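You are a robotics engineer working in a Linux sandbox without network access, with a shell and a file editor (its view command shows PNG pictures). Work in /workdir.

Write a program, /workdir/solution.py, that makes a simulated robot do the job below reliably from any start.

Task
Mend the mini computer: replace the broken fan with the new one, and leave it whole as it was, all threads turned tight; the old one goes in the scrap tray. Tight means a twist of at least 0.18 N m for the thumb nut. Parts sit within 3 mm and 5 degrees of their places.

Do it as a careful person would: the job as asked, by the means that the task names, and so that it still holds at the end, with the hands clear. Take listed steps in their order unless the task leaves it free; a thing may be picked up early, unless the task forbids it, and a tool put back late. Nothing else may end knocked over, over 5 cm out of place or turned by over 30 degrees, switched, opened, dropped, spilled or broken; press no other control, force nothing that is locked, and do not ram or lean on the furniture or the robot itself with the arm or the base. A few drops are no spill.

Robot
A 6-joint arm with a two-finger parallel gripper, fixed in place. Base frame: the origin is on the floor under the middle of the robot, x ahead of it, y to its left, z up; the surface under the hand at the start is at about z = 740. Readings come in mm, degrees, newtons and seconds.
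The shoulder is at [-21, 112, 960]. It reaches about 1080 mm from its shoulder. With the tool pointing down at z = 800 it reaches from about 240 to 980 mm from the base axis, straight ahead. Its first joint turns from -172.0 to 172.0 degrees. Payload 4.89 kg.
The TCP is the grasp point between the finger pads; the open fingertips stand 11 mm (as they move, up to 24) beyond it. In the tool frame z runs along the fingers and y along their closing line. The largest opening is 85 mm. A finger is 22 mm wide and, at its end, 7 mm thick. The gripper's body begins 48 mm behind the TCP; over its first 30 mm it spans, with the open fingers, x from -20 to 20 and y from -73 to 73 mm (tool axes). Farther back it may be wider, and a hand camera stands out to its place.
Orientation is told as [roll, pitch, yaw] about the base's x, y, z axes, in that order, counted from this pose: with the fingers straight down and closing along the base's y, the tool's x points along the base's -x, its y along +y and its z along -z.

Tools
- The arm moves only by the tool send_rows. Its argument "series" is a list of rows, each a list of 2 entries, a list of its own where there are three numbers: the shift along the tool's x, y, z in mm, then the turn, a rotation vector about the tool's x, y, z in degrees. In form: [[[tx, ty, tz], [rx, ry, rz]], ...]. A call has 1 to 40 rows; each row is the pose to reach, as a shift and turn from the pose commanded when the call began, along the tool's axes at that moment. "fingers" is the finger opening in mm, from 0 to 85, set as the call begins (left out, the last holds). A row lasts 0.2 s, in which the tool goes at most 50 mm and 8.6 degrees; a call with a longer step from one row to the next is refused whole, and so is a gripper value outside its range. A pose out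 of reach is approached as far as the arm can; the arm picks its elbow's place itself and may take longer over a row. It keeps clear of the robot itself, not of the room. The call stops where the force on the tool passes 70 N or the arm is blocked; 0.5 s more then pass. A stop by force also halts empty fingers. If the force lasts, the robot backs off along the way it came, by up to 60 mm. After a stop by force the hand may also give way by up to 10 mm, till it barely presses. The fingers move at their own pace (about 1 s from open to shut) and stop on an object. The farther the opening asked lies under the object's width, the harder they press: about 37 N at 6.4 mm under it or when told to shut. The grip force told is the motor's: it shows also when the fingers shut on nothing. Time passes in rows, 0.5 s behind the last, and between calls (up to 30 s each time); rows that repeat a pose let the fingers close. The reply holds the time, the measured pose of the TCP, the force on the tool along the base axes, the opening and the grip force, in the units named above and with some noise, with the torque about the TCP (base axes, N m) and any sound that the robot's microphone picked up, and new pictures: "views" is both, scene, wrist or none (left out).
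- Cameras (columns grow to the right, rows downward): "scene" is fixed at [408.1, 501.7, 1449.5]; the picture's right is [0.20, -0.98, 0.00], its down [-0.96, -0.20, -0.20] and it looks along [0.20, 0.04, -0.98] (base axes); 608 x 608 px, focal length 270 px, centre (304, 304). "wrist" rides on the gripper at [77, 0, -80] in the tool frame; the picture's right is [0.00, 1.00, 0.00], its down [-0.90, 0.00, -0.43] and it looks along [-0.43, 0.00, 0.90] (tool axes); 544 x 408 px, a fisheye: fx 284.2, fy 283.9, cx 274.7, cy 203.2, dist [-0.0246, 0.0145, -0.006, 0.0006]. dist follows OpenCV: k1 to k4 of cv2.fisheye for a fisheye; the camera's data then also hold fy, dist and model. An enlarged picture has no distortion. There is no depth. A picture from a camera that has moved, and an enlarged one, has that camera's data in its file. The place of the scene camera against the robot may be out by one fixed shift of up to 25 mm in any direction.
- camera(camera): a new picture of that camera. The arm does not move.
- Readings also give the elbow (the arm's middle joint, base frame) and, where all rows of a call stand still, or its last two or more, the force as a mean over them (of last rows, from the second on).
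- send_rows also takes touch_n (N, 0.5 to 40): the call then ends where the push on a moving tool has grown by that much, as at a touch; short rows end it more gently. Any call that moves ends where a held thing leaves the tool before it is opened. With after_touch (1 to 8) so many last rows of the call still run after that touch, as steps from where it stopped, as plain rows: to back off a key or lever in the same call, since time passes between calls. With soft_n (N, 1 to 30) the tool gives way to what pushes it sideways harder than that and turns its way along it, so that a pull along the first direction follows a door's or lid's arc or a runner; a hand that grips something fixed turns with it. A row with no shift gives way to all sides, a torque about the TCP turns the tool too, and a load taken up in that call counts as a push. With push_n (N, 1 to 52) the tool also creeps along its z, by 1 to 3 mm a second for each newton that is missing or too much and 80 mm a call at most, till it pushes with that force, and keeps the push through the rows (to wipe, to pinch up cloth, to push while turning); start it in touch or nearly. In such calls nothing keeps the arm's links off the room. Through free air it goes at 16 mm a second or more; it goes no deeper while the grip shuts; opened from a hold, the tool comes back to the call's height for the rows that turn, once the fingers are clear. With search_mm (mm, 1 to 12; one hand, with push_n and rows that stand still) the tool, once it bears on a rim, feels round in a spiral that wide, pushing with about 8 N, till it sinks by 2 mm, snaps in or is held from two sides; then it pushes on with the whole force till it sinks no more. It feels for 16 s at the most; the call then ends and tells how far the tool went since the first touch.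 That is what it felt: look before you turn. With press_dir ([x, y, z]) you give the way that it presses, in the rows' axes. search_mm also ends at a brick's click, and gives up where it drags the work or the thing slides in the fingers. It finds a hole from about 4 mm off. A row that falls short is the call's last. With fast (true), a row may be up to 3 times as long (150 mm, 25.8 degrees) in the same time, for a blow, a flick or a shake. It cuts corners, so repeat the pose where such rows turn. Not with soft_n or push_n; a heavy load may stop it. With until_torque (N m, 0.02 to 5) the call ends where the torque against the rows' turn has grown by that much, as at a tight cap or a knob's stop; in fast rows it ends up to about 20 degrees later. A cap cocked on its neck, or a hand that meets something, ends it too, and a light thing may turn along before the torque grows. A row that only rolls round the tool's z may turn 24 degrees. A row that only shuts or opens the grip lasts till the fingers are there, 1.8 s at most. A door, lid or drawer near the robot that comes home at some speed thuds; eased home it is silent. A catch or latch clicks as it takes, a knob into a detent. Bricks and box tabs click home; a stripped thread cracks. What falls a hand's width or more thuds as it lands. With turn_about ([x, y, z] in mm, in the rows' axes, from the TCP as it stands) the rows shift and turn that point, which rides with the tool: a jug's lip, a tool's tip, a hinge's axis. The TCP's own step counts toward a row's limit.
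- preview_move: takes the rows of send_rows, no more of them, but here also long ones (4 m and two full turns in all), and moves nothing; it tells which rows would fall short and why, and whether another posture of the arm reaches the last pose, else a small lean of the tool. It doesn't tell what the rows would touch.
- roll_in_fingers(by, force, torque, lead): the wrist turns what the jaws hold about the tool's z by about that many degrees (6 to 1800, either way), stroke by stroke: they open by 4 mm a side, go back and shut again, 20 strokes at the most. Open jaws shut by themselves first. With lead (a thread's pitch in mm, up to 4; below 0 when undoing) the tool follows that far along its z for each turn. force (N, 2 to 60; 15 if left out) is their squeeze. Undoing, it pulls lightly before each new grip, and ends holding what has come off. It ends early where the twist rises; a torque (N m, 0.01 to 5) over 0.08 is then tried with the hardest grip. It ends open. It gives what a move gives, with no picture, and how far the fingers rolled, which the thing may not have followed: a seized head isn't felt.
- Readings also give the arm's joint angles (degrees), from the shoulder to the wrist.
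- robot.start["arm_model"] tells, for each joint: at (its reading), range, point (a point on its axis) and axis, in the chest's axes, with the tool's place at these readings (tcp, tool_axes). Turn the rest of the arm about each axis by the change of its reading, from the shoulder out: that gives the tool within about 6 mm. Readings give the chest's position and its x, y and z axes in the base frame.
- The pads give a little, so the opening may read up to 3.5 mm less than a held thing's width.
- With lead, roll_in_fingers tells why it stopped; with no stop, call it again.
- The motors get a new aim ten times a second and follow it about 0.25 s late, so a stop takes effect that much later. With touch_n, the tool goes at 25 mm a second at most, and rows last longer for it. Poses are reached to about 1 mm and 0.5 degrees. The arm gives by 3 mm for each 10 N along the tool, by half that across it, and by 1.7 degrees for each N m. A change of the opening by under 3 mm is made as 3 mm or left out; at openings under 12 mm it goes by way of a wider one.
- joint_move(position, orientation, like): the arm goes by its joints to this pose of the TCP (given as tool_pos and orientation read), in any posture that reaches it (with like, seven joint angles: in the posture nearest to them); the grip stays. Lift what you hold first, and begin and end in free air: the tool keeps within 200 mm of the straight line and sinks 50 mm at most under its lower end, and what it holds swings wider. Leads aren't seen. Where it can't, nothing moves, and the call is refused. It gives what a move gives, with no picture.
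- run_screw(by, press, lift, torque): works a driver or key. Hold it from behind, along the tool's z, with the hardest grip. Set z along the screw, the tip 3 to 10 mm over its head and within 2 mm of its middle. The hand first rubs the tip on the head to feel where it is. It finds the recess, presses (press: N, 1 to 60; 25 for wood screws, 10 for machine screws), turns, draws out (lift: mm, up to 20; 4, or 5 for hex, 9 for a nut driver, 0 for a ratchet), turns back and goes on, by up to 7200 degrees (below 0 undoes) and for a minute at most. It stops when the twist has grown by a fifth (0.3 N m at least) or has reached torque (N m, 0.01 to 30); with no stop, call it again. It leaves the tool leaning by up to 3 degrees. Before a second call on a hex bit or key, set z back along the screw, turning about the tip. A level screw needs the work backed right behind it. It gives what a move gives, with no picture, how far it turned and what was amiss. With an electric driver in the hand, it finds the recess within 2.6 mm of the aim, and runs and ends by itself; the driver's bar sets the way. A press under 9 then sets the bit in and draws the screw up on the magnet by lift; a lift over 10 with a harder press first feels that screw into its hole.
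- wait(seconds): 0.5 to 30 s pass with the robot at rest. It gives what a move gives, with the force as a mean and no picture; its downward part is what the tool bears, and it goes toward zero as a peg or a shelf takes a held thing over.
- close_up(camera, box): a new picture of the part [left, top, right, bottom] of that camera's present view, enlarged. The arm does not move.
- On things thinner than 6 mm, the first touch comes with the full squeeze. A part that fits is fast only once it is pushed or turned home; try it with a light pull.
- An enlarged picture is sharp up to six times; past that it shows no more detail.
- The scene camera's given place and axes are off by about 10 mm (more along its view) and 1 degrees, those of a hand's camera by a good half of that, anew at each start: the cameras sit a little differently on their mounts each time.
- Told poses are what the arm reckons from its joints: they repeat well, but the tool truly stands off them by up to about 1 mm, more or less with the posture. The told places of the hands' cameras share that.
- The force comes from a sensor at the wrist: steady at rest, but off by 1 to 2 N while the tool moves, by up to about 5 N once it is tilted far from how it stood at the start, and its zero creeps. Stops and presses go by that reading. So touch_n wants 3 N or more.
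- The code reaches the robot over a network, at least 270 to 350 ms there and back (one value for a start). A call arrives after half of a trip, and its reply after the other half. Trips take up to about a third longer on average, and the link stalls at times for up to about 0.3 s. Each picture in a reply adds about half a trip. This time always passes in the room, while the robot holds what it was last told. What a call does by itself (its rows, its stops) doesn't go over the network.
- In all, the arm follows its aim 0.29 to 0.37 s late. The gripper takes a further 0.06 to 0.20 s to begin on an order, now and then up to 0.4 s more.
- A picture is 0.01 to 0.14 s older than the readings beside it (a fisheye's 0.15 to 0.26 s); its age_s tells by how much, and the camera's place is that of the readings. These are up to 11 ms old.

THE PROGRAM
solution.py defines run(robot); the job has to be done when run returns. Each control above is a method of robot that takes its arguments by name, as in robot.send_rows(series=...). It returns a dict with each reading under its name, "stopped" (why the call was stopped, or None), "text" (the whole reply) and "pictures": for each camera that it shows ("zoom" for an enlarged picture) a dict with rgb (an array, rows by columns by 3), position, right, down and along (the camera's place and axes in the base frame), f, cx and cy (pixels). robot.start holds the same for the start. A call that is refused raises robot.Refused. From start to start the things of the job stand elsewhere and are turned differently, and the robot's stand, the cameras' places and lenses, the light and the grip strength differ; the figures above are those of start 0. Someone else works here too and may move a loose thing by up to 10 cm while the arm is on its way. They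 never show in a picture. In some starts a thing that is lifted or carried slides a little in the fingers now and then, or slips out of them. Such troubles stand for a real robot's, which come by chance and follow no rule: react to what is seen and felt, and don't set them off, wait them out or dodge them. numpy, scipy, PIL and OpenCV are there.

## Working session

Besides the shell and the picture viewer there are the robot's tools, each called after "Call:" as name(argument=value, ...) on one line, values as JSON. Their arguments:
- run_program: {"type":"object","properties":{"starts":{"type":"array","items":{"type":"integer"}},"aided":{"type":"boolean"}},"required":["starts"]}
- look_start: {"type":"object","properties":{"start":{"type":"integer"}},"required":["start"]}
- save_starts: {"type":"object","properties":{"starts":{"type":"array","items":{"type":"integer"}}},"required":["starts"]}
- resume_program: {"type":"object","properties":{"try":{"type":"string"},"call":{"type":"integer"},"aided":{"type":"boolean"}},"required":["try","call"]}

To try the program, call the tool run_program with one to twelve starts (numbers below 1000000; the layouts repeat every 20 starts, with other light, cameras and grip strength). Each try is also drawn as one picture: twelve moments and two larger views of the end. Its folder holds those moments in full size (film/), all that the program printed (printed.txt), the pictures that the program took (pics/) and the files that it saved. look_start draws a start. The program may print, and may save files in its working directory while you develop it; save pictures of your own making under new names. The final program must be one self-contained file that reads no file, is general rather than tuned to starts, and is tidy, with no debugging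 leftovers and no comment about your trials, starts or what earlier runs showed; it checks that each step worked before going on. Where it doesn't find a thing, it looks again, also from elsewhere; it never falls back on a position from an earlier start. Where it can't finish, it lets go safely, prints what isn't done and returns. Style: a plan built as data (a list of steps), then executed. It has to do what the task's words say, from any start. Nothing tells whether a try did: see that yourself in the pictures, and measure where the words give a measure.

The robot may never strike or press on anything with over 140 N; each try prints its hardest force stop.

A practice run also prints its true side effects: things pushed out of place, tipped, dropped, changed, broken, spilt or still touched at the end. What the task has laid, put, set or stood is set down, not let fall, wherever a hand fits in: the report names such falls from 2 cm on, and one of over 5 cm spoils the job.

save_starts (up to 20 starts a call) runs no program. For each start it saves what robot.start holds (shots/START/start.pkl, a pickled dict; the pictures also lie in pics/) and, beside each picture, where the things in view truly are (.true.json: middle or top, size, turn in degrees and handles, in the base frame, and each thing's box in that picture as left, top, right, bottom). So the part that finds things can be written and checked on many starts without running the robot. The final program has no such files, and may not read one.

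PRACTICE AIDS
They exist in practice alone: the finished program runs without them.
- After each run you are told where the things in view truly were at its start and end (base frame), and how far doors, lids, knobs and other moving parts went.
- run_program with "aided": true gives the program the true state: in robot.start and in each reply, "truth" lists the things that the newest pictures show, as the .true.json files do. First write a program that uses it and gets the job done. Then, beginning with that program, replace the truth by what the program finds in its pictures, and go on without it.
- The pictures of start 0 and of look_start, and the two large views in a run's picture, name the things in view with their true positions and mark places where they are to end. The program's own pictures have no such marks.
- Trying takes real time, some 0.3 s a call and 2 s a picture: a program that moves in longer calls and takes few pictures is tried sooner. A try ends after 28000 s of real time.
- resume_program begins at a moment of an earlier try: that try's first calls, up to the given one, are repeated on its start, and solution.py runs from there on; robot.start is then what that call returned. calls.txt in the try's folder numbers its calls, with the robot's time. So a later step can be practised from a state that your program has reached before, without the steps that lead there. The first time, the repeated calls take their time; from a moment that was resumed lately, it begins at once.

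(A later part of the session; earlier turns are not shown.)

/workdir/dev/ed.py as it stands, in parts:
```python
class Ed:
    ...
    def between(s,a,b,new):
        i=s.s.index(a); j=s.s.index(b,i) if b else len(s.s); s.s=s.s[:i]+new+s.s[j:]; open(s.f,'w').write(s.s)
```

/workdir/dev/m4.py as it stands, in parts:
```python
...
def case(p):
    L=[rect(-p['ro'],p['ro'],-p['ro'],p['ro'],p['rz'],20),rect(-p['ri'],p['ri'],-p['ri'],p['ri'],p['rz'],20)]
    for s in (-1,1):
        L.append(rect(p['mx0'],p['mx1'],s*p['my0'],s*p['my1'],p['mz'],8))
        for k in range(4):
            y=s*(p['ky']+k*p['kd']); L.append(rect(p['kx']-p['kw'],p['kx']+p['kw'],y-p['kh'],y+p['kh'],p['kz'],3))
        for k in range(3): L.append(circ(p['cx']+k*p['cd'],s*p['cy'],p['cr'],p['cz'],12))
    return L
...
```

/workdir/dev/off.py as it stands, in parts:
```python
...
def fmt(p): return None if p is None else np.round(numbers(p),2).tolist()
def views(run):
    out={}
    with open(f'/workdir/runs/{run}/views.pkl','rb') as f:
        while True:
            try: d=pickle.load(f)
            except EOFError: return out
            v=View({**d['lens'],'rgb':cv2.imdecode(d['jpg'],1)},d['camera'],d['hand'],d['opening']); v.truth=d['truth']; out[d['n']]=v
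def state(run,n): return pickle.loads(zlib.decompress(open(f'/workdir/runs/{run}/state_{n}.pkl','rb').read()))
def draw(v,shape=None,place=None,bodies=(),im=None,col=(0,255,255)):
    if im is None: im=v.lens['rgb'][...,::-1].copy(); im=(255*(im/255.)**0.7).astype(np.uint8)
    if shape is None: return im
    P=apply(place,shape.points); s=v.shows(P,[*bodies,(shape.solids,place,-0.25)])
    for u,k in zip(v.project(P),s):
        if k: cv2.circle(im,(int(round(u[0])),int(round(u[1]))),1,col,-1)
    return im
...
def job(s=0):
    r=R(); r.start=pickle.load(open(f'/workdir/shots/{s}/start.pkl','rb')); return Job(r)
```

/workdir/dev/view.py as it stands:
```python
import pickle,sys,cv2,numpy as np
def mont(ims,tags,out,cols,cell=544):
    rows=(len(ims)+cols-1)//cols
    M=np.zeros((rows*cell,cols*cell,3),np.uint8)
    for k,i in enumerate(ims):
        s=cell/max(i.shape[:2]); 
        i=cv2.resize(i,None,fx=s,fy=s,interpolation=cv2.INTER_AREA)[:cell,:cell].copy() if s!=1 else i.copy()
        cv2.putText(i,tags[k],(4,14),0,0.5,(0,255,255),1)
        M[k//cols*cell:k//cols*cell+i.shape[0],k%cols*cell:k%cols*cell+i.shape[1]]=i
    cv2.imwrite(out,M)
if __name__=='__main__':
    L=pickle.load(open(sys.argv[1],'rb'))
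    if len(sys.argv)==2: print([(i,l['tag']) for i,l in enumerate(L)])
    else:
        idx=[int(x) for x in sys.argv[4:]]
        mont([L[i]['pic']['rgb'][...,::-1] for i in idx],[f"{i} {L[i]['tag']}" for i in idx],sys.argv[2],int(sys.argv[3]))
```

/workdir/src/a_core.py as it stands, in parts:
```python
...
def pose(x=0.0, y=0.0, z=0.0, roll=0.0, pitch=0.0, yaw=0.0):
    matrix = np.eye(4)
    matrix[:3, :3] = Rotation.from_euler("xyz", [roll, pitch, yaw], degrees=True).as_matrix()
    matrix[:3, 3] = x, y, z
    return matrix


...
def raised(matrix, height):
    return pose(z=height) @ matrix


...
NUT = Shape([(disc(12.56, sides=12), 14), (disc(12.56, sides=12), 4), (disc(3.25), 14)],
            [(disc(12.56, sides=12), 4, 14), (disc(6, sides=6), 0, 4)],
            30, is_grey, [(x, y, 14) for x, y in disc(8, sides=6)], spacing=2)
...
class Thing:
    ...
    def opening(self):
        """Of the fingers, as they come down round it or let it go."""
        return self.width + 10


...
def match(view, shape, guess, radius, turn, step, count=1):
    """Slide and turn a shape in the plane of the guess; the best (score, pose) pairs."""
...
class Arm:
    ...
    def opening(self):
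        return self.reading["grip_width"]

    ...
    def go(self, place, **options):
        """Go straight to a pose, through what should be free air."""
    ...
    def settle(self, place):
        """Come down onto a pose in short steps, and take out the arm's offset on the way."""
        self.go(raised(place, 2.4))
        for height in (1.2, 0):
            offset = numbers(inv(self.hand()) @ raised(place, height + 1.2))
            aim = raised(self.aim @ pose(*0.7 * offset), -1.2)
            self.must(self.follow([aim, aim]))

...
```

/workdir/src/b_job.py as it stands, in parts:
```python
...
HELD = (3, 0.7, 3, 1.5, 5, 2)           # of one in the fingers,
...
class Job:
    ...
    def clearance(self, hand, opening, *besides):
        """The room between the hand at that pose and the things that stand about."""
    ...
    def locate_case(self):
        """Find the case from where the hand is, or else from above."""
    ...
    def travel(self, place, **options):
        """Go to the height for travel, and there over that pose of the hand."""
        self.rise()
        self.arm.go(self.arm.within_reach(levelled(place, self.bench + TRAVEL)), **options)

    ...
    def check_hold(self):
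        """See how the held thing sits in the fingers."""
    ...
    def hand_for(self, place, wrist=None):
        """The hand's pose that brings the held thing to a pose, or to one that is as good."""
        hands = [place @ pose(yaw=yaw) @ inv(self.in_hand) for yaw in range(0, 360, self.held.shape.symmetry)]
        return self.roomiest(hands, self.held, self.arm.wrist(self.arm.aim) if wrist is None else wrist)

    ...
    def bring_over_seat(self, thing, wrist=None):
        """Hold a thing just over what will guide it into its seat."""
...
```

```bash
cd /workdir && cat dev/build.py dev/log.py dev/r1.py dev/r2.py dev/ed.py dev/off.py; ls runs; ls runs/015_start0 | head -50
```

```text
"""build.py [dev footer] : concatenates the sources into solution.py"""
import sys,glob,os
os.chdir('/workdir')
s=''.join(open(f).read() for f in sorted(glob.glob('src/[a-z]_*.py')))
for f in sys.argv[1:]:
    if f.endswith('.pkl'):
        import base64; s+='\nSTATE=%r\n'%base64.b64encode(open(f,'rb').read())
    else: s+='\n\n'+open(f).read()
open('solution.py','w').write(s); compile(s,'solution.py','exec'); print(len(s.splitlines()),'lines')
# ---- development logging
import pickle as _pk, base64 as _b64, zlib as _z, traceback as _tb
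_LOG=open('log.txt','w'); _VIEWS=[]; _N=[0]; _TRUTH=[None]
def note(*a): print(*a,file=_LOG,flush=True)
def fmt(p): return None if p is None else np.round(numbers(p),2).tolist()
class Spy:
    def __init__(s,r): s.r=r; s.start=r.start; s.Refused=r.Refused
    def __getattr__(s,name):
        def call(**k):
            rep=getattr(s.r,name)(**k); _N[0]+=1
            if rep.get('truth'): _TRUTH[0]=rep['truth']
            kk={a:(len(b) if a=='series' else b) for a,b in k.items()}
            if 'series' in k: kk['end']=np.round(np.ravel(k['series'][-1]),1).tolist()
            heard=[l for l in rep['text'].split('\n') if l.startswith('heard')]
            note(f"{_N[0]:4d} t{rep.get('clock')} {name} {kk} -> p{rep.get('tool_pos')} o{rep.get('orientation')} F{rep.get('mean force',rep.get('contact_force'))} T{rep.get('torque')} w{rep.get('grip_width')} g{rep.get('gripper_force')} j{rep.get('joint angles',[0])[-1]}",*heard,(rep['stopped'] or '')[:70])
            return rep
        return call
_look=Arm.look
def look(self,*a,**k):
    v=_look(self,*a,**k); lens={a:b for a,b in v.lens.items() if a!='rgb'}
    with open('views.pkl','ab') as f: _pk.dump(dict(n=_N[0],lens=lens,jpg=cv2.imencode('.jpg',v.lens['rgb'],[1,95])[1],camera=v.camera,hand=v.hand,opening=v.opening,truth=_TRUTH[0]),f)
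    for t in _TRUTH[0] or []:
        if 'centre' in t: note('        true',t['name'],t['centre'],t['yaw'],t['tilt'])
    _TRUTH[0]=None
    return v
Arm.look=look
_refine=refine
def refine(view,shape,guess,*a,**k):
    p,ag=_refine(view,shape,guess,*a,**k)
    name=next((n for n,v in globals().items() if v is shape),'whole')
    note('      refine',name,fmt(p),round(ag,2),'hand:',fmt(inv(view.hand)@p) if view.hand is not None else '')
    return p,ag
def save_state(job,tag):
    d=dict(bench=job.bench,mount=job.arm.mount,aim=job.arm.aim,lens={**job.arm.lens,'rgb':np.zeros((408,544,1),np.uint8)},model=job.arm.robot.start['arm_model'],
           things=[(t.pose,t.seated,t.turns) for t in job.things],held=job.things.index(job.held) if job.held else None,in_hand=job.in_hand,
           mat=job.mat and (job.mat.centre,job.mat.bare,job.mat.hue),n=_N[0])
    open(f'state_{_N[0]}.pkl','wb').write(_z.compress(_pk.dumps(d)))
    note('=====',tag,'state',_N[0],'mount',fmt(job.arm.mount),'bench',round(job.bench,2),'case',fmt(job.case.pose))
def load_state(robot):
    d=_pk.loads(_z.decompress(_b64.b64decode(STATE))); _N[0]=d['n']
    robot.start={**robot.start,'arm_model':d['model'],'pictures':{'wrist':d['lens']}}
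    job=Job(robot); job.bench=d['bench']; job.arm.mount=d['mount']; job.arm.aim=d['aim']
    for t,(t.pose,t.seated,t.turns) in zip(job.things,d['things']): pass
    job.held=None if d['held'] is None else job.things[d['held']]; job.in_hand=d['in_hand']
    if d['mat']: job.mat=Mat(d['mat'][0]); job.mat.bare,job.mat.hue=d['mat'][1:]
    return job
def do(job,steps):
    for f,*a in steps:
        for k in range(3):
            try: f(*a); break
            except Trouble as e:
                print('trouble',f.__name__,[x.name for x in a],e); note('TROUBLE',e)
        else: return False
        save_state(job,f.__name__+' '+' '.join(x.name for x in a)); print(f.__name__,[x.name for x in a],_N[0],job.arm.reading['clock'])
    return True
_follow=Arm.follow
def follow(self,path,**k):
    ok=_follow(self,path,**k)
    if ok: note('          err',np.round(numbers(self.hand())[:3]-self.aim[:3,3],2).tolist(),np.round(numbers(inv(self.aim)@self.hand())[3:],2).tolist())
    return ok
Arm.follow=follow
def run(robot):
    j=load_state(Spy(robot))
    do(j,[*[(j.lay_aside,t) for t in (j.nuts[1],j.brace,j.caddy,j.duct)],(j.scrap,j.old_fan),
          *[(j.install,t) for t in (j.new_fan,j.duct,j.caddy,j.brace)]])
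def run(robot):
    j=load_state(Spy(robot)); a=j.arm; _N[0]=155
    a.aim=pose(660.72,250.1,782.81,-0.14,0,-0.38)
    def st(tag):
        r=a.reading; h=[l for l in r['text'].split('\n') if 'heard' in l]
        print(tag,r['clock'],r['tool_pos'],r['orientation'][2],r['contact_force'],r['torque'][2],r['grip_width'],*h,(r['stopped'] or '')[:40])
    if not do(j,[(j.lay_aside,j.duct),(j.scrap,j.old_fan),*[(j.install,t) for t in (j.new_fan,j.duct,j.caddy,j.brace)],(j.pick_up,j.nuts[0])]): return
    nut=j.nuts[0]
    hand=j.bring_over_seat(nut,-150); save_state(j,'over'); print('over',_N[0],fmt(hand))
    a.creep(-7,3); st('touch')
class Ed:
    def __init__(s,f): s.f='/workdir/src/'+f; s.s=open(s.f).read()
    def __call__(s,a,b):
        assert s.s.count(a)==1,(s.s.count(a),a)
        s.s=s.s.replace(a,b); open(s.f,'w').write(s.s)
    def between(s,a,b,new):
        i=s.s.index(a); j=s.s.index(b,i) if b else len(s.s); s.s=s.s[:i]+new+s.s[j:]; open(s.f,'w').write(s.s)
import sys,time,pickle,json,glob,os,zlib
src=''.join(open(f).read() for f in sorted(glob.glob('/workdir/src/[a-z]_*.py')))
exec(compile(src,'sol','exec'))
from view import mont
def fmt(p): return None if p is None else np.round(numbers(p),2).tolist()
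def views(run):
    out={}
    with open(f'/workdir/runs/{run}/views.pkl','rb') as f:
        while True:
            try: d=pickle.load(f)
            except EOFError: return out
            v=View({**d['lens'],'rgb':cv2.imdecode(d['jpg'],1)},d['camera'],d['hand'],d['opening']); v.truth=d['truth']; out[d['n']]=v
def state(run,n): return pickle.loads(zlib.decompress(open(f'/workdir/runs/{run}/state_{n}.pkl','rb').read()))
def draw(v,shape=None,place=None,bodies=(),im=None,col=(0,255,255)):
    if im is None: im=v.lens['rgb'][...,::-1].copy(); im=(255*(im/255.)**0.7).astype(np.uint8)
    if shape is None: return im
    P=apply(place,shape.points); s=v.shows(P,[*bodies,(shape.solids,place,-0.25)])
    for u,k in zip(v.project(P),s):
        if k: cv2.circle(im,(int(round(u[0])),int(round(u[1]))),1,col,-1)
    return im
class R: Refused=Exception
def job(s=0):
    r=R(); r.start=pickle.load(open(f'/workdir/shots/{s}/start.pkl','rb')); return Job(r)
002_start0
003_start0
004_start0
005_start0
006_start0
007_start0
008_start0
009_start0
010_start0
011_start0
012_start0
013_start0
014_start0
015_start0
calls.txt
film
film.png
log.txt
pics
printed.txt
solution.py
state_173.pkl
state_191.pkl
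state_211.pkl
state_233.pkl
state_253.pkl
state_274.pkl
state_283.pkl
state_292.pkl
views.pkl
```

```bash
cd /workdir && tail -45 runs/015_start0/log.txt | cut -c1-260; tail -15 runs/015_start0/calls.txt | cut -c1-200; cat runs/015_start0/printed.txt
```

```text
        true thumb nut [638.0, 182.0, 835.0] -148.0 1
        true broken fan [708.0, 481.0, 751.0] -90.0 0
        true open computer case [638.0, 250.0, 772.0] -90.0 0
        true mini computer leaflet [897.0, 192.0, 873.0] -91.0 0
        true scrap tray [708.0, 480.0, 755.0] -90.0 0
        true new display panel [628.0, -205.0, 765.0] 0.0 0
      refine CASE [637.81, 250.32, 739.55, -0.01, 0.0, -0.08] 0.99 hand: [67.72, 0.58, -116.06, -0.11, 0.2, -90.18]
 287 tNone close_up {'camera': 'wrist', 'box': [224, 233, 314, 311]} -> pNone oNone FNone TNone wNone gNone j0 
        true new fan [638.0, 250.0, 765.0] 0.0 0
        true drive caddy [638.0, 250.0, 783.0] -90.0 0
        true red brace [638.0, 250.0, 792.0] -90.0 0
        true blue air duct [661.0, 250.0, 767.0] -90.0 0
        true thumb nut [635.0, 367.0, 747.0] 75.0 0
        true thumb nut [638.0, 182.0, 835.0] -148.0 1
        true broken fan [708.0, 481.0, 751.0] -90.0 0
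        true open computer case [638.0, 250.0, 772.0] -90.0 0
        true mini computer leaflet [897.0, 192.0, 873.0] -91.0 0
        true scrap tray [708.0, 480.0, 755.0] -90.0 0
        true new display panel [628.0, -205.0, 765.0] 0.0 0
      refine NUT [638.12, 182.38, 828.09, 0.55, -0.23, -35.03] 0.82 hand: [-0.07, 0.07, -27.41, 0.35, -0.12, -125.13]
      refine NUT [638.03, 181.31, 829.29, 0.2, -0.1, -35.4] 0.82 hand: [-1.14, 0.16, -26.21, 0.0, 0.0, -125.5]
 288 t647.3 send_rows {'series': 4, 'end': [-1.8, 0.2, 13.4, -0.0, 0.0, -5.3]} -> p[637.9, 184.3, 842.2] o[0.2, -0.1, 95.6] F[0.7, 0.3, 0.3] T[-0.05, 0.11, 0.05] w25.2 g33.7 j-90.7 
          err [0.13, 0.81, 0.02] [0.2, -0.11, 0.18]
 289 tNone close_up {'camera': 'wrist', 'box': [225, 231, 316, 313]} -> pNone oNone FNone TNone wNone gNone j0 
        true new fan [638.0, 250.0, 765.0] 0.0 0
        true drive caddy [638.0, 250.0, 783.0] -90.0 0
        true red brace [638.0, 250.0, 792.0] -90.0 0
        true blue air duct [661.0, 250.0, 767.0] -90.0 0
        true thumb nut [635.0, 367.0, 747.0] 75.0 0
        true thumb nut [638.0, 184.0, 822.0] -142.0 1
        true broken fan [708.0, 481.0, 751.0] -90.0 0
        true open computer case [638.0, 250.0, 772.0] -90.0 0
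        true mini computer leaflet [897.0, 192.0, 873.0] -91.0 0
        true scrap tray [708.0, 480.0, 755.0] -90.0 0
        true new display panel [628.0, -205.0, 765.0] 0.0 0
      refine NUT [637.77, 183.85, 815.25, 0.25, 0.25, -37.29] 1.0 hand: [-0.48, 0.08, -26.95, 0.32, 0.04, -132.89]
      refine NUT [637.75, 183.77, 815.28, -0.06, 0.21, -37.49] 1.0 hand: [-0.56, 0.1, -26.92, 0.0, 0.0, -133.09]
 290 t649.8 send_rows {'series': 4, 'end': [0.6, 0.1, 6.9, -0.0, -0.0, -7.6]} -> p[637.8, 183.6, 835.0] o[0.2, -0.1, 102.8] F[0.2, 0.3, 0.7] T[-0.02, 0.01, 0.05] w25.2 g33.0 j-97.9 
          err [0.11, 0.7, -0.28] [0.2, -0.11, -0.21]
 291 t651.2 send_rows {'series': 2, 'end': [0.5, 0.2, 1.0, 0.1, 0.1, -0.1]} -> p[638.2, 182.7, 834.1] o[0.2, -0.1, 103.3] F[0.6, 0.2, 0.1] T[-0.03, 0.08, 0.03] w25.2 g34.2 j-98.5 
          err [0.58, 0.29, -0.18] [0.33, -0.19, 0.15]
 292 t652.7 send_rows {'series': 2, 'end': [-0.2, 0.3, 1.2, 0.1, 0.1, 0.2]} -> p[638.0, 182.6, 833.3] o[-0.3, 0.0, 103.3] F[0.5, 0.2, 0.2] T[-0.04, 0.07, 0.03] w25.2 g33.9 j-98.5 
          err [0.74, 0.05, 0.24] [-0.03, -0.17, 0.35]
===== over state 292 mount [-76.15, 3.99, 73.87, 155.11, 0.38, 88.96] bench 739.53 case [637.81, 250.32, 739.55, -0.01, 0.0, -0.08]
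 293 t654.6 send_rows {'series': 6, 'touch_n': 3, 'end': [-0.0, 0.0, 7.0, 0.0, -0.0, 0.0]} -> p[637.2, 183.1, 829.8] o[-0.2, -0.1, 103.3] F[-0.3, 2.2, -0.4] T[-0.04, 0.13, 0.07] w24.4 g30.2 j-98.6 stopped in row 5: the force on the tool changed by as much as w
279 628.2 s send_rows
280 629.6 s send_rows
281 632.6 s send_rows
282 634.3 s send_rows
283 639.6 s send_rows
284 641.2 s send_rows
285 644.2 s send_rows
286 644.6 s close_up
287 645.2 s close_up
288 647.3 s send_rows
289 647.7 s close_up
290 649.8 s send_rows
291 651.2 s send_rows
292 652.7 s send_rows
293 654.6 s send_rows
lay_aside ['air duct'] 173 407.9
scrap ['broken fan'] 191 445.2
install ['new fan'] 211 486.2
install ['air duct'] 233 532.9
install ['drive caddy'] 253 576.0
install ['brace'] 274 619.0
pick_up ['right thumb nut'] 283 639.6
over 292 [637.69, 182.9, 822.88, 0.0, 0.01, 103.01]
touch 654.6 [637.2, 183.1, 829.8] 103.3 [-0.3, 2.2, -0.4] 0.07 24.4 stopped in row 5: the force on the tool 
```

```bash
cd /workdir && ls; cat shots/0/pics/*scene*.true.json | head -80; grep -n "" runs/012_start0/log.txt | sed -n 1,5p | cut -c1-200
```

```text
dev
m1.png
m2.png
pics
runs
shots
solution.py
src
start0
tools_mont.py
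{"time_s": 0.0, "things": [{"name": "new fan", "centre": [576.0, 429.0, 747.0], "size": [50.0, 50.0, 15.0], "yaw": 66.0, "tilt": 0, "foot_top_z": [740.0, 755.0], "box": [330, 297, 356, 323]}, {"name": "drive caddy", "centre": [638.0, 250.0, 783.0], "size": [160.0, 56.0, 12.0], "yaw": -90.0, "tilt": 0, "foot_top_z": [777.0, 788.0], "box": [383, 282, 446, 314]}, {"name": "red brace", "centre": [638.0, 250.0, 792.0], "size": [160.0, 18.0, 8.0], "yaw": -90.0, "tilt": 0, "foot_top_z": [788.0, 796.0], "box": [385, 288, 448, 306]}, {"name": "blue air duct", "centre": [661.0, 250.0, 767.0], "size": [59.0, 104.0, 18.0], "yaw": -90.0, "tilt": 0, "foot_top_z": [758.0, 776.0], "box": [400, 270, 428, 312]}, {"name": "thumb nut", "centre": [638.0, 318.0, 803.0], "size": [26.0, 26.0, 14.0], "yaw": -90.0, "tilt": 0, "foot_top_z": [796.0, 810.0], "box": [387, 285, 398, 296]}, {"name": "thumb nut", "centre": [638.0, 182.0, 803.0], "size": [26.0, 26.0, 14.0], "yaw": -90.0, "tilt": 0, "foot_top_z": [796.0, 810.0], "box": [440, 295, 452, 306]}, {"name": "scrap tray", "top": [708.0, 480.0, 744.0], "size": [114.0, 94.0], "yaw": -90.0}, {"name": "open computer case", "centre": [638.0, 250.0, 772.0], "size": [180.0, 180.0, 64.0], "yaw": -90.0, "tilt": 0, "foot_top_z": [740.0, 804.0], "box": [373, 262, 449, 339]}, {"name": "scrap tray", "centre": [708.0, 480.0, 755.0], "size": [120.0, 100.0, 30.0], "yaw": -90.0, "tilt": 0, "foot_top_z": [740.0, 770.0], "box": [309, 240, 357, 282]}]}1:  77 t179.1 send_rows {'series': 10, 'fingers': 35, 'end': [-0.0, 0.0, 0.0, -0.0, -0.0, -150.8]} -> p[568.9, 24.8, 855.3] o[0.4, -0.8, -82.0] F[0.1, -0.1, 0.4] T[0.01, 0.0, 0.02] w35.2 g0.0 j69.9 
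2:          err [0.12, -0.28, -0.23] [0.14, -0.12, -0.0]
3:  78 t182.5 send_rows {'series': 12, 'fingers': 35, 'end': [280.2, 109.8, -2.9, 0.6, 0.4, 68.2]} -> p[638.3, 318.3, 855.4] o[-0.1, -0.3, -150.1] F[0.3, -0.2, 0.3] T[0.01, 0.03, 0.0] w35.2 g0.0 j167.
4:          err [-0.12, 0.41, -0.13] [-0.1, -0.3, 0.09]
5:  79 tNone close_up {'camera': 'wrist', 'box': [172, 49, 490, 354]} -> pNone oNone FNone TNone wNone gNone j0 
```

```bash
cd /workdir && cat > /tmp/e1.py <<'EOF'
import sys; sys.path.insert(0,'/workdir/dev')
from ed import Ed
e=Ed('b_job.py')
e('''        doubt = (*HELD[:5], 8) if thing.shape is NUT else HELD
        best = 0.55, None
        for sunk, pitch in itertools.product((0, -3, -6), (0, 6, -6, 14, -14)):
            _, place = match(view, thing.shape, hand @ self.in_hand @ pose(z=sunk, pitch=pitch), 8, 2, 0.8)[0]
''','''        doubt, turn = ((*HELD[:5], 8), 15) if thing.shape is NUT else (HELD, 2)
        best = 0.55, None
        for sunk, pitch in itertools.product((0, -3, -6), (0, 6, -6, 14, -14)):
            _, place = match(view, thing.shape, hand @ self.in_hand @ pose(z=sunk, pitch=pitch), 8, turn, 0.8)[0]
''')
e.between('    def bring_over_seat','    def install','''    def bring_over_seat(self, thing, wrist=None):
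        """Hold a thing just over what will guide it into its seat; gives the hand's pose for that seat."""
        arm = self.arm
        self.travel(self.hand_for(self.case.pose @ thing.seat, wrist))
        self.locate_case()
        self.check_hold()
        hand = self.hand_for(self.case.pose @ thing.seat)
        if raised(hand, thing.lead_in + 12)[2, 3] < arm.aim[2, 3] - 10:
            arm.go(raised(hand, thing.lead_in + 12))
            self.check_hold()
            hand = self.hand_for(self.case.pose @ thing.seat)
        arm.settle(raised(hand, thing.lead_in + 2))
        return hand

''')
EOF
python3 /tmp/e1.py
cat > /tmp/t.py <<'EOF'
import sys; sys.path.insert(0,'/workdir/dev')
from off import *
d=state('015_start0',283)
j=job(0); j.bench=d['bench']
for t,(t.pose,t.seated,t.turns) in zip(j.things,d['things']): pass
j.held=j.things[d['held']]; j.in_hand=d['in_hand']; nut=j.held
print(fmt(j.in_hand))
for yaw in range(0,360,30):
    h=j.case.pose@nut.seat@pose(yaw=yaw)@inv(j.in_hand)
    print(yaw,fmt(h),round(j.clearance(h,nut.opening(),nut),2))
EOF
python3 /tmp/t.py; grep -n "send_rows" runs/015_start0/log.txt | tail -22 | cut -c1-230
```

```text
[0.14, -0.07, -28.06, 0.17, 0.1, -120.17]
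0 [637.97, 181.64, 823.99, 0.0, 0.2, 120.08] 5.18
30 [638.01, 181.63, 823.99, 0.0, 0.2, 150.08] 5.19
60 [638.05, 181.65, 823.99, 0.0, 0.2, -179.92] 5.19
90 [638.07, 181.68, 823.99, 0.0, 0.2, -149.92] 5.22
120 [638.08, 181.72, 823.99, 0.0, 0.2, -119.92] 5.21
150 [638.07, 181.76, 823.99, 0.0, 0.2, -89.92] 8.4
180 [638.04, 181.78, 823.99, 0.0, 0.2, -59.92] 5.21
210 [638.0, 181.79, 823.99, 0.0, 0.2, -29.92] 5.22
240 [637.96, 181.78, 823.99, 0.0, 0.2, 0.08] 5.19
270 [637.93, 181.75, 823.99, 0.0, 0.2, 30.08] 5.19
300 [637.92, 181.71, 823.99, 0.0, 0.2, 60.08] 5.18
330 [637.94, 181.67, 823.99, 0.0, 0.2, 90.08] 8.38
453: 267 t604.8 send_rows {'series': 4, 'end': [-0.5, -0.6, 13.9, -0.3, 0.1, -0.1]} -> p[638.2, 250.6, 841.6] o[0.3, 0.1, -90.1] F[0.4, 0.1, 0.1] T[-0.04, 0.09, 0.04] w18.0 g31.4 j101.3 
467: 269 t607.3 send_rows {'series': 4, 'end': [-0.0, -0.1, 7.6, 0.0, -0.0, 0.0]} -> p[638.0, 249.9, 833.6] o[0.3, 0.1, -90.1] F[0.4, 0.2, 0.1] T[-0.04, 0.06, 0.05] w18.0 g30.8 j101.2 
469: 270 t608.7 send_rows {'series': 2, 'end': [-0.2, -0.1, 0.9, -0.0, 0.0, -0.1]} -> p[638.2, 250.1, 832.8] o[0.3, 0.2, -89.6] F[0.6, 0.5, -0.1] T[-0.08, 0.1, 0.03] w18.0 g31.0 j100.7 
471: 271 t610.2 send_rows {'series': 2, 'end': [-0.4, -0.3, 1.2, -0.0, -0.1, 0.2]} -> p[637.7, 249.4, 832.4] o[0.3, 0.1, -90.1] F[0.5, 0.3, -0.3] T[-0.04, 0.09, 0.03] w18.0 g31.4 j101.2 
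473: 272 t614.4 send_rows {'series': 17, 'touch_n': 3, 'end': [-0.0, -0.1, 21.2, 0.0, 0.0, -0.0]} -> p[637.7, 249.7, 813.7] o[0.3, 0.1, -90.1] F[0.6, 0.6, 0.8] T[-0.05, 0.05, 0.05] w18.0 g30.4 j101.2 stopped in row 17: the force o
474: 273 t616.1 send_rows {'series': 1, 'fingers': 28.0, 'end': [-0.0, 0.0, 0.0, 0.0, 0.0, -0.0]} -> p[637.6, 249.7, 813.7] o[0.3, 0.2, -90.1] F[0.54, 0.47, 0.45] T[-0.09, 0.08, 0.06] w28.1 g0.0 j101.2 
476: 274 t619.0 send_rows {'series': 9, 'touch_n': 5, 'end': [0.1, 0.2, -41.8, 0.0, 0.0, -0.0]} -> p[637.4, 249.4, 855.7] o[0.3, 0.1, -90.1] F[0.5, -0.1, 0.4] T[-0.01, 0.09, 0.02] w28.1 g0.0 j101.2 
479: 275 t620.9 send_rows {'series': 3, 'fingers': 35, 'end': [-0.0, 0.0, 0.0, 0.0, 0.0, -35.1]} -> p[637.4, 249.5, 855.6] o[0.2, -0.3, -54.9] F[0.2, 0.5, 0.2] T[-0.09, 0.04, 0.02] w35.2 g0.0 j66.1 
481: 276 t624.0 send_rows {'series': 10, 'fingers': 35, 'end': [-144.1, -184.4, -0.8, 0.2, 0.2, -54.8]} -> p[569.8, 25.5, 855.7] o[-0.1, 0.1, -0.1] F[0.7, 0.4, 0.4] T[-0.06, 0.11, 0.01] w35.2 g0.1 j-12.2 
495: 278 t626.7 send_rows {'series': 5, 'end': [-1.2, -0.9, 55.9, 0.0, 0.0, 0.3]} -> p[569.8, 24.8, 799.7] o[0.1, -0.1, -0.6] F[0.7, 0.6, 0.7] T[-0.07, 0.1, 0.02] w35.2 g0.1 j-11.9 
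497: 279 t628.2 send_rows {'series': 2, 'end': [-0.4, -0.4, 1.3, 0.1, 0.1, -0.1]} -> p[570.8, 24.3, 798.1] o[0.1, -0.1, -0.6] F[0.5, 0.2, 0.5] T[-0.04, 0.08, 0.04] w35.2 g0.1 j-11.9 
499: 280 t629.6 send_rows {'series': 2, 'end': [0.3, -0.0, 1.0, 0.1, 0.1, -0.1]} -> p[570.2, 24.1, 797.7] o[0.0, 0.2, -0.3] F[0.2, 0.6, 0.7] T[-0.08, 0.06, 0.04] w35.2 g0.1 j-12.2 
501: 281 t632.6 send_rows {'series': 9, 'touch_n': 4, 'end': [-0.1, 0.1, 30.0, 0.0, 0.0, -0.0]} -> p[570.3, 24.3, 767.6] o[0.0, 0.2, -0.3] F[-0.1, -0.2, 0.5] T[0.03, -0.02, 0.02] w35.2 g0.1 j-12.2 
503: 282 t634.3 send_rows {'series': 1, 'fingers': 15.0, 'end': [-0.0, 0.0, 0.0, 0.0, 0.0, -0.0]} -> p[570.3, 24.3, 767.6] o[0.0, 0.2, -0.3] F[-0.06, 0.04, 0.48] T[-0.01, -0.01, 0.03] w24.8 g32.7 j-12.2 
505: 283 t639.6 send_rows {'series': 21, 'touch_n': 5, 'end': [0.2, -0.2, -88.2, 0.0, 0.0, -0.0]} -> p[570.5, 24.3, 855.4] o[0.0, 0.2, -0.3] F[0.6, -0.1, 0.1] T[0.01, 0.1, 0.03] w24.8 g33.2 j-12.2 
508: 284 t641.2 send_rows {'series': 3, 'end': [0.0, 0.0, 0.0, 0.0, 0.0, -48.0]} -> p[570.6, 24.3, 855.2] o[0.0, 0.2, 47.8] F[0.9, 0.3, 0.0] T[-0.04, 0.14, 0.02] w25.2 g34.1 j-60.2 
510: 285 t644.2 send_rows {'series': 9, 'end': [-162.3, 56.2, -0.6, 0.1, -0.2, -42.3]} -> p[638.1, 182.4, 855.5] o[-0.2, -0.1, 90.1] F[0.3, 0.0, 0.3] T[0.0, 0.04, 0.04] w25.2 g33.7 j-85.4 
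539: 288 t647.3 send_rows {'series': 4, 'end': [-1.8, 0.2, 13.4, -0.0, 0.0, -5.3]} -> p[637.9, 184.3, 842.2] o[0.2, -0.1, 95.6] F[0.7, 0.3, 0.3] T[-0.05, 0.11, 0.05] w25.2 g33.7 j-90.7 
555: 290 t649.8 send_rows {'series': 4, 'end': [0.6, 0.1, 6.9, -0.0, -0.0, -7.6]} -> p[637.8, 183.6, 835.0] o[0.2, -0.1, 102.8] F[0.2, 0.3, 0.7] T[-0.02, 0.01, 0.05] w25.2 g33.0 j-97.9 
557: 291 t651.2 send_rows {'series': 2, 'end': [0.5, 0.2, 1.0, 0.1, 0.1, -0.1]} -> p[638.2, 182.7, 834.1] o[0.2, -0.1, 103.3] F[0.6, 0.2, 0.1] T[-0.03, 0.08, 0.03] w25.2 g34.2 j-98.5 
559: 292 t652.7 send_rows {'series': 2, 'end': [-0.2, 0.3, 1.2, 0.1, 0.1, 0.2]} -> p[638.0, 182.6, 833.3] o[-0.3, 0.0, 103.3] F[0.5, 0.2, 0.2] T[-0.04, 0.07, 0.03] w25.2 g33.9 j-98.5 
562: 293 t654.6 send_rows {'series': 6, 'touch_n': 3, 'end': [-0.0, 0.0, 7.0, 0.0, -0.0, 0.0]} -> p[637.2, 183.1, 829.8] o[-0.2, -0.1, 103.3] F[-0.3, 2.2, -0.4] T[-0.04, 0.13, 0.07] w24.4 g30.2 j-98.6 stopped in row 5: the force o
```

```bash
cd /workdir && sed -n 481,495p runs/015_start0/log.txt | cut -c1-200; cat > /tmp/t.py <<'EOF'
import sys; sys.path.insert(0,'/workdir/dev')
from off import *
V=views('015_start0'); print(list(V))
a=[draw(V[277]),draw(V[277],NUT,pose(570.4,24.3,739.5,0,0,-120.5)),draw(V[289]),draw(V[289],NUT,pose(637.77, 183.85, 815.25, 0.25, 0.25, -37.29))]
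h=500
a=[cv2.resize(i,(int(i.shape[1]*h/i.shape[0]),h)) for i in a]
w=max(a[0].shape[1],a[2].shape[1])
a=[cv2.copyMakeBorder(i,0,0,0,w-i.shape[1],0) for i in a]
cv2.imwrite('m1.png',np.vstack([np.hstack(a[:2]),np.hstack(a[2:])]))
EOF
python3 /tmp/t.py
```

```text
 276 t624.0 send_rows {'series': 10, 'fingers': 35, 'end': [-144.1, -184.4, -0.8, 0.2, 0.2, -54.8]} -> p[569.8, 25.5, 855.7] o[-0.1, 0.1, -0.1] F[0.7, 0.4, 0.4] T[-0.06, 0.11, 0.01] w35.2 g0.1 j-12.2 
          err [0.7, 0.31, 0.17] [-0.1, 0.1, 0.08]
 277 tNone close_up {'camera': 'wrist', 'box': [231, 152, 312, 229]} -> pNone oNone FNone TNone wNone gNone j0 
        true new fan [638.0, 250.0, 765.0] 0.0 0
        true drive caddy [638.0, 250.0, 783.0] -90.0 0
        true red brace [638.0, 250.0, 792.0] -90.0 0
        true blue air duct [661.0, 250.0, 767.0] -90.0 0
        true thumb nut [635.0, 367.0, 747.0] 75.0 0
        true thumb nut [570.0, 25.0, 747.0] 105.0 0
        true broken fan [708.0, 481.0, 751.0] -90.0 0
        true new display panel [628.0, -205.0, 765.0] 0.0 0
        true open computer case [638.0, 250.0, 772.0] -90.0 0
        true mini computer leaflet [897.0, 192.0, 873.0] -91.0 0
      refine NUT [570.34, 24.23, 739.54, -0.0, -0.0, -120.47] 0.99 hand: [0.75, -1.06, -116.16, 0.04, 0.14, -120.37]
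 278 t626.7 send_rows {'series': 5, 'end': [-1.2, -0.9, 55.9, 0.0, 0.0, 0.3]} -> p[569.8, 24.8, 799.7] o[0.1, -0.1, -0.6] F[0.7, 0.6, 0.7] T[-0.07, 0.1, 0.02] w35.2 g0.1 j-11.9 
[158, 159, 169, 175, 176, 186, 187, 194, 202, 203, 205, 213, 221, 222, 224, 235, 244, 245, 247, 255, 265, 266, 268, 277, 286, 287, 289]
```

View /workdir/m1.png

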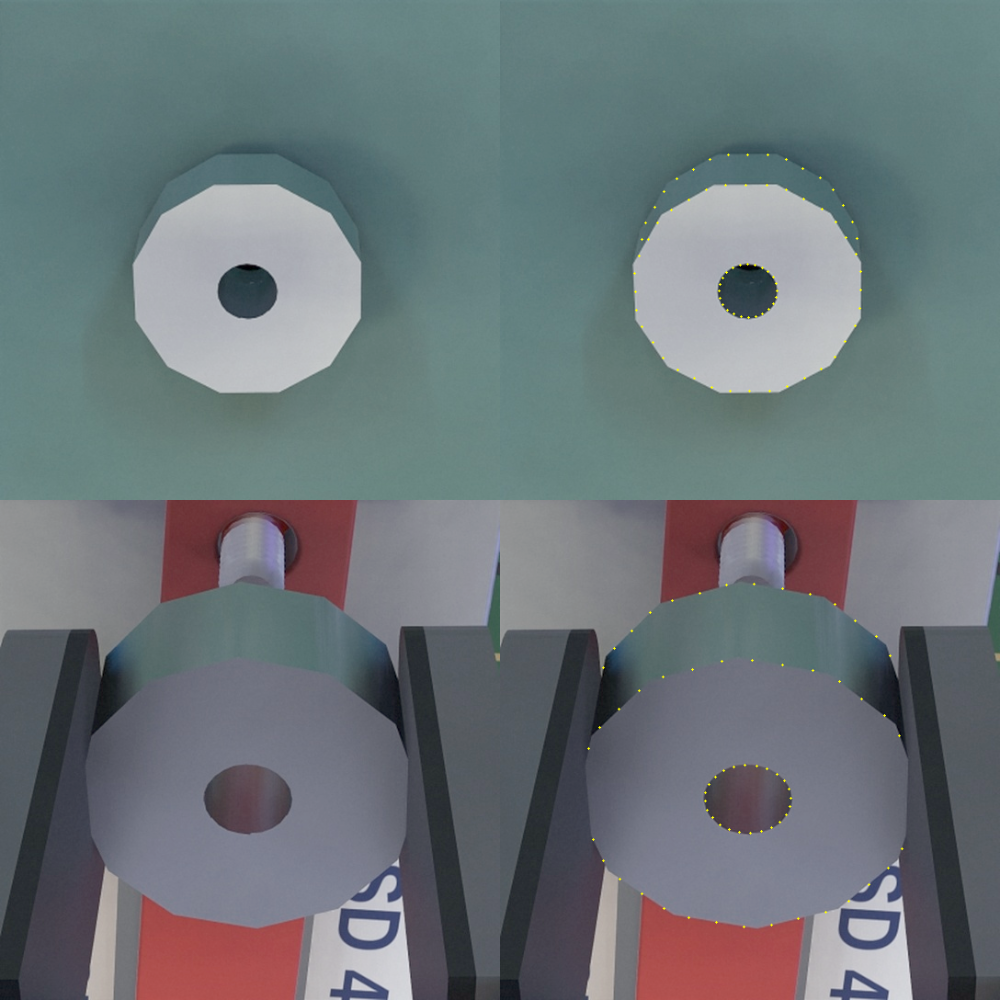

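```bash
cd /workdir && grep "send_rows" runs/012_start0/log.txt | sed -n 1,48p | cut -c1-230
```

```text
  77 t179.1 send_rows {'series': 10, 'fingers': 35, 'end': [-0.0, 0.0, 0.0, -0.0, -0.0, -150.8]} -> p[568.9, 24.8, 855.3] o[0.4, -0.8, -82.0] F[0.1, -0.1, 0.4] T[0.01, 0.0, 0.02] w35.2 g0.0 j69.9 
  78 t182.5 send_rows {'series': 12, 'fingers': 35, 'end': [280.2, 109.8, -2.9, 0.6, 0.4, 68.2]} -> p[638.3, 318.3, 855.4] o[-0.1, -0.3, -150.1] F[0.3, -0.2, 0.3] T[0.01, 0.03, 0.0] w35.2 g0.0 j167.2 
  81 t186.0 send_rows {'series': 5, 'end': [-0.7, -0.5, 0.6, 0.0, -0.0, -15.0]} -> p[637.5, 318.1, 854.3] o[-0.1, -0.2, -135.1] F[0.7, 0.5, 0.1] T[-0.08, 0.08, 0.02] w35.2 g0.1 j152.2 
  82 t187.4 send_rows {'series': 2, 'end': [-0.0, 0.1, 0.8, -0.1, 0.1, 0.0]} -> p[637.5, 318.0, 854.4] o[0.2, 0.2, -135.1] F[0.1, 0.1, 0.1] T[-0.01, 0.0, 0.01] w35.2 g0.1 j152.2 
  83 t189.0 send_rows {'series': 2, 'end': [0.0, 0.1, 1.7, 0.1, -0.1, 0.0]} -> p[637.5, 317.7, 852.3] o[-0.1, -0.2, -135.1] F[-0.1, -0.1, 0.2] T[0.01, -0.03, 0.02] w35.2 g0.0 j152.2 
  84 t191.9 send_rows {'series': 9, 'touch_n': 4, 'end': [0.0, 0.0, 28.9, -0.0, -0.0, 0.0]} -> p[637.7, 317.9, 823.8] o[-0.1, -0.2, -135.1] F[0.3, -0.1, 0.5] T[-0.01, 0.05, 0.02] w35.2 g0.0 j152.2 
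  85 t193.6 send_rows {'series': 1, 'fingers': 15.0, 'end': [0.0, -0.0, 0.0, -0.0, -0.0, 0.0]} -> p[637.8, 317.8, 823.9] o[-0.1, -0.2, -135.1] F[0.36, -0.47, 0.53] T[-0.03, 0.01, 0.01] w25.9 g35.0 j152.2 
  86 t197.4 send_rows {'series': 14, 'fingers': 15, 'end': [0.0, -0.0, -0.8, -0.0, 0.0, 60.0]} -> p[637.8, 318.0, 824.7] o[-0.1, 0.1, 164.8] F[-0.6, -0.2, 0.2] T[-0.02, -0.04, -0.01] w25.9 g35.7 j-147.7 
  87 t201.7 send_rows {'series': 14, 'fingers': 35, 'end': [0.0, 0.0, 0.0, -0.0, 0.0, -60.0]} -> p[638.0, 318.0, 824.2] o[-0.1, -0.2, -135.2] F[0.2, 0.3, 0.0] T[-0.04, 0.03, 0.02] w34.8 g0.1 j152.3 
  88 t206.3 send_rows {'series': 14, 'fingers': 15, 'end': [-0.0, -0.0, -0.8, -0.0, -0.0, 60.0]} -> p[638.1, 317.9, 825.1] o[0.0, -0.2, 164.8] F[0.3, -0.3, 0.2] T[0.0, 0.05, 0.0] w24.0 g30.6 j-147.7 
  89 t210.3 send_rows {'series': 14, 'fingers': 35, 'end': [0.0, 0.0, 0.0, -0.0, -0.0, -60.0]} -> p[638.1, 317.9, 825.1] o[-0.1, -0.1, -135.1] F[-0.2, 0.2, 0.0] T[-0.03, -0.02, 0.03] w35.2 g0.1 j152.2 
  90 t214.8 send_rows {'series': 14, 'fingers': 15, 'end': [0.0, -0.0, -0.8, -0.0, -0.0, 60.0]} -> p[638.2, 317.9, 826.0] o[0.0, -0.1, 164.7] F[0.2, 0.0, 0.3] T[0.01, 0.02, 0.0] w25.6 g34.3 j-147.7 
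  91 t218.9 send_rows {'series': 14, 'fingers': 35, 'end': [0.0, 0.0, 0.0, -0.0, -0.0, -60.0]} -> p[638.3, 317.8, 826.0] o[0.1, -0.1, -135.2] F[0.1, 0.3, 0.0] T[-0.04, -0.01, 0.01] w35.5 g0.0 j152.3 
  92 t223.3 send_rows {'series': 14, 'fingers': 15, 'end': [0.0, -0.0, -0.8, -0.0, -0.0, 60.0]} -> p[638.1, 318.0, 827.0] o[0.1, 0.0, 164.8] F[0.2, 0.3, 0.2] T[0.0, 0.0, -0.02] w25.6 g36.7 j-147.7 
  93 t227.6 send_rows {'series': 14, 'fingers': 35, 'end': [-0.0, 0.0, 0.0, -0.0, 0.0, -60.0]} -> p[638.1, 318.0, 827.0] o[-0.2, -0.2, -135.0] F[0.1, 0.3, 0.2] T[-0.05, 0.01, 0.01] w35.5 g0.0 j152.1 
  94 t231.9 send_rows {'series': 14, 'fingers': 15, 'end': [0.0, 0.0, -0.8, -0.0, 0.0, 60.0]} -> p[638.0, 317.9, 827.7] o[-0.1, -0.1, 164.6] F[0.0, -0.1, 0.2] T[-0.01, -0.01, -0.01] w24.0 g31.2 j-147.6 
  95 t236.2 send_rows {'series': 14, 'fingers': 35, 'end': [0.0, 0.0, 0.0, 0.0, -0.0, -60.0]} -> p[638.1, 317.9, 827.4] o[-0.2, -0.2, -135.2] F[0.2, -0.1, 0.4] T[0.01, -0.01, 0.03] w35.2 g0.0 j152.3 
  96 t240.4 send_rows {'series': 14, 'fingers': 15, 'end': [0.0, 0.0, -0.8, -0.0, -0.0, 60.0]} -> p[638.1, 318.2, 828.6] o[-0.1, 0.0, 164.6] F[-0.2, -0.1, 0.2] T[0.01, -0.03, -0.02] w25.6 g34.6 j-147.5 
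  97 t241.9 send_rows {'series': 2, 'end': [-0.0, -0.0, -0.9, -0.0, 0.0, -0.0]} -> p[638.1, 318.2, 828.6] o[-0.1, 0.0, 164.6] F[0.2, 0.2, -2.6] T[0.0, -0.04, 0.02] w25.6 g34.1 j-147.5 
  98 t243.2 send_rows {'series': 1, 'end': [0.0, 0.0, 0.9, -0.0, 0.0, -0.0]} -> p[638.1, 318.2, 828.6] o[-0.1, 0.0, 164.6] F[-0.3, 0.1, 0.1] T[0.0, 0.0, 0.0] w25.6 g34.6 j-147.5 
  99 t247.2 send_rows {'series': 14, 'fingers': 35, 'end': [-0.0, 0.0, 0.0, -0.0, 0.0, -60.0]} -> p[638.3, 318.1, 828.7] o[0.0, -0.2, -135.1] F[0.3, 0.6, 0.2] T[-0.09, 0.05, 0.04] w34.8 g0.1 j152.3 
 100 t251.5 send_rows {'series': 14, 'fingers': 15, 'end': [0.0, -0.0, -0.8, -0.0, 0.0, 60.0]} -> p[638.0, 318.0, 829.3] o[0.0, -0.2, 164.7] F[-0.1, 0.4, -0.1] T[-0.05, -0.01, -0.01] w25.6 g36.2 j-147.7 
 101 t253.0 send_rows {'series': 2, 'end': [-0.0, -0.0, -0.9, -0.0, 0.0, -0.0]} -> p[638.0, 318.0, 829.3] o[0.0, -0.2, 164.8] F[-0.1, 0.4, -0.1] T[-0.06, 0.01, 0.04] w25.6 g36.1 j-147.7 
 102 t254.4 send_rows {'series': 2, 'end': [-0.0, -0.0, -0.9, -0.0, 0.0, -0.0]} -> p[638.0, 318.0, 829.3] o[0.0, -0.2, 164.8] F[0.1, 0.5, -2.9] T[-0.06, -0.01, 0.02] w25.6 g37.0 j-147.7 
 103 t255.7 send_rows {'series': 1, 'end': [0.0, 0.0, 1.9, -0.0, 0.0, -0.0]} -> p[638.0, 318.0, 829.3] o[0.0, -0.2, 164.8] F[-0.8, 0.2, 1.8] T[-0.06, 0.02, 0.03] w25.6 g36.7 j-147.7 
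 104 t259.8 send_rows {'series': 14, 'fingers': 35, 'end': [0.0, 0.0, 0.0, 0.0, -0.0, -60.0]} -> p[638.0, 317.9, 829.0] o[-0.1, 0.0, -135.3] F[0.0, 0.1, 0.1] T[-0.02, 0.01, 0.02] w35.5 g0.1 j152.3 
 105 t264.1 send_rows {'series': 14, 'fingers': 15, 'end': [0.0, -0.0, -0.8, -0.0, -0.0, 60.0]} -> p[638.1, 317.9, 829.3] o[-0.1, -0.3, 164.8] F[0.1, 0.4, 0.5] T[-0.07, 0.01, 0.02] w24.0 g31.8 j-147.8 
 106 t265.5 send_rows {'series': 2, 'end': [-0.0, -0.0, -0.9, 0.0, 0.0, 0.0]} -> p[638.4, 317.7, 830.5] o[-0.1, -0.4, 164.7] F[0.4, 0.1, -0.1] T[-0.03, 0.04, 0.01] w24.0 g31.8 j-147.8 
 107 t267.0 send_rows {'series': 2, 'end': [-0.0, -0.0, -0.9, 0.0, 0.0, 0.0]} -> p[638.3, 317.7, 831.5] o[-0.1, -0.4, 164.7] F[0.4, -0.2, 0.1] T[0.03, 0.06, 0.01] w24.0 g32.3 j-147.8 
 108 t268.5 send_rows {'series': 2, 'end': [-0.0, -0.0, -0.9, 0.0, 0.0, 0.0]} -> p[638.2, 318.0, 832.5] o[-0.1, -0.4, 164.7] F[0.0, 0.5, 0.0] T[-0.07, 0.01, 0.0] w24.0 g31.8 j-147.8 
 109 t270.0 send_rows {'series': 2, 'end': [-0.0, -0.0, -0.9, 0.0, 0.0, 0.0]} -> p[638.4, 318.0, 833.3] o[-0.1, -0.4, 164.7] F[0.4, -0.1, 0.0] T[0.02, 0.07, 0.01] w24.0 g31.7 j-147.8 
 110 t272.6 send_rows {'series': 8, 'touch_n': 5, 'end': [-0.0, -0.0, -21.5, 0.0, 0.0, 0.0]} -> p[638.0, 317.7, 855.0] o[-0.1, -0.4, 164.7] F[0.5, 0.4, -0.4] T[-0.08, 0.08, 0.03] w24.0 g32.2 j-147.8 
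 111 t274.4 send_rows {'series': 3, 'end': [0.0, 0.0, 0.0, -0.0, -0.0, 57.1]} -> p[638.1, 317.7, 854.7] o[0.2, 0.0, 107.8] F[0.3, 0.3, 0.1] T[-0.03, 0.03, 0.02] w24.0 g32.2 j-90.8 
 112 t276.6 send_rows {'series': 6, 'end': [-47.7, -12.6, 0.0, 0.0, 0.1, 17.9]} -> p[635.7, 367.7, 854.9] o[0.2, 0.1, 90.2] F[0.4, 0.1, -0.1] T[-0.02, 0.04, 0.01] w24.0 g31.7 j-68.9 
 114 t279.4 send_rows {'series': 5, 'end': [-0.2, -0.3, 55.3, -0.0, -0.0, -8.5]} -> p[635.5, 367.6, 799.6] o[0.0, 0.1, 98.3] F[-0.1, 0.0, 0.3] T[0.0, -0.01, 0.03] w24.0 g31.6 j-77.0 
 115 t282.6 send_rows {'series': 13, 'touch_n': 3, 'end': [0.0, -0.0, 38.0, 0.0, 0.0, 0.0]} -> p[635.6, 367.2, 767.0] o[0.0, 0.1, 98.3] F[0.4, -0.1, 0.8] T[0.03, 0.03, 0.02] w24.0 g31.6 j-77.0 stopped in row 12: the force on the t
 116 t284.3 send_rows {'series': 1, 'fingers': 35.0, 'end': [0.0, 0.0, 0.0, 0.0, 0.0, 0.0]} -> p[635.6, 367.2, 767.0] o[0.0, 0.1, 98.3] F[0.13, -0.13, 0.56] T[-0.03, 0.0, 0.04] w35.2 g0.1 j-77.0 
 117 t288.9 send_rows {'series': 18, 'touch_n': 5, 'end': [-0.0, 0.0, -88.5, 0.0, 0.0, 0.0]} -> p[635.7, 367.0, 855.9] o[0.0, 0.1, 98.3] F[0.3, 0.1, -0.1] T[-0.01, 0.05, 0.02] w35.2 g0.0 j-77.0 
 118 t291.2 send_rows {'series': 6, 'fingers': 28, 'end': [116.5, 15.2, -0.0, 0.0, 0.0, 8.6]} -> p[637.3, 250.0, 856.0] o[-0.1, -0.1, 89.9] F[0.2, 0.0, -0.2] T[0.02, 0.02, 0.03] w28.3 g0.1 j-78.8 
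 121 t294.4 send_rows {'series': 4, 'end': [-0.1, -0.6, 9.5, -0.0, -0.0, -0.1]} -> p[638.1, 250.2, 846.4] o[-0.1, -0.1, 89.9] F[0.5, -0.3, 0.3] T[0.03, 0.07, 0.02] w28.3 g0.0 j-78.8 
 122 t295.9 send_rows {'series': 2, 'end': [0.2, 0.0, 1.5, -0.1, 0.1, 0.0]} -> p[638.2, 249.4, 844.3] o[-0.1, -0.1, 89.9] F[0.2, 0.2, 0.1] T[-0.04, 0.02, 0.01] w28.3 g0.1 j-78.9 
 123 t297.3 send_rows {'series': 2, 'end': [-0.4, 0.1, 0.8, -0.1, 0.1, 0.0]} -> p[638.3, 250.2, 843.7] o[-0.1, -0.1, 89.9] F[0.4, 0.5, 0.3] T[-0.07, 0.04, 0.02] w28.3 g0.1 j-78.8 
 124 t300.3 send_rows {'series': 9, 'touch_n': 4, 'end': [-0.1, -0.1, 30.0, 0.0, -0.0, 0.0]} -> p[638.0, 250.2, 813.2] o[0.0, -0.1, 89.9] F[0.4, 0.1, 0.4] T[-0.02, 0.04, 0.04] w28.3 g0.0 j-78.8 
 125 t302.3 send_rows {'series': 1, 'fingers': 8.0, 'end': [0.0, 0.0, 0.0, 0.0, -0.0, 0.0]} -> p[638.0, 250.2, 813.3] o[0.4, 0.0, 89.9] F[-0.23, 0.06, 0.42] T[-0.01, -0.02, 0.02] w18.0 g31.6 j-78.8 
 126 t305.8 send_rows {'series': 12, 'touch_n': 5, 'end': [0.1, 0.1, -41.8, 0.0, -0.0, 0.0]} -> p[637.7, 250.2, 855.2] o[0.4, 0.0, 89.9] F[0.1, 0.2, -0.6] T[-0.04, 0.0, 0.0] w18.0 g31.0 j-78.8 
 127 t308.5 send_rows {'series': 8, 'end': [122.9, 128.9, 0.6, 0.1, -0.1, -0.1]} -> p[509.1, 127.3, 855.4] o[0.1, 0.3, 89.9] F[0.6, 0.7, -0.6] T[-0.11, 0.1, 0.02] w18.0 g31.4 j-90.6 
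 129 t311.2 send_rows {'series': 5, 'end': [0.3, -0.4, 56.6, -0.5, 0.1, -0.1]} -> p[509.2, 127.7, 799.5] o[0.4, 0.3, 89.9] F[0.8, 0.2, -0.1] T[-0.03, 0.12, 0.04] w18.0 g30.6 j-90.5 
 130 t314.5 send_rows {'series': 13, 'touch_n': 3, 'end': [-0.1, -0.3, 38.0, -0.0, -0.0, 0.0]} -> p[509.2, 127.7, 765.1] o[0.4, 0.2, 89.9] F[0.2, 1.1, 0.6] T[-0.11, 0.04, 0.01] w18.0 g31.6 j-90.6 stopped in row 12: the force on th
```

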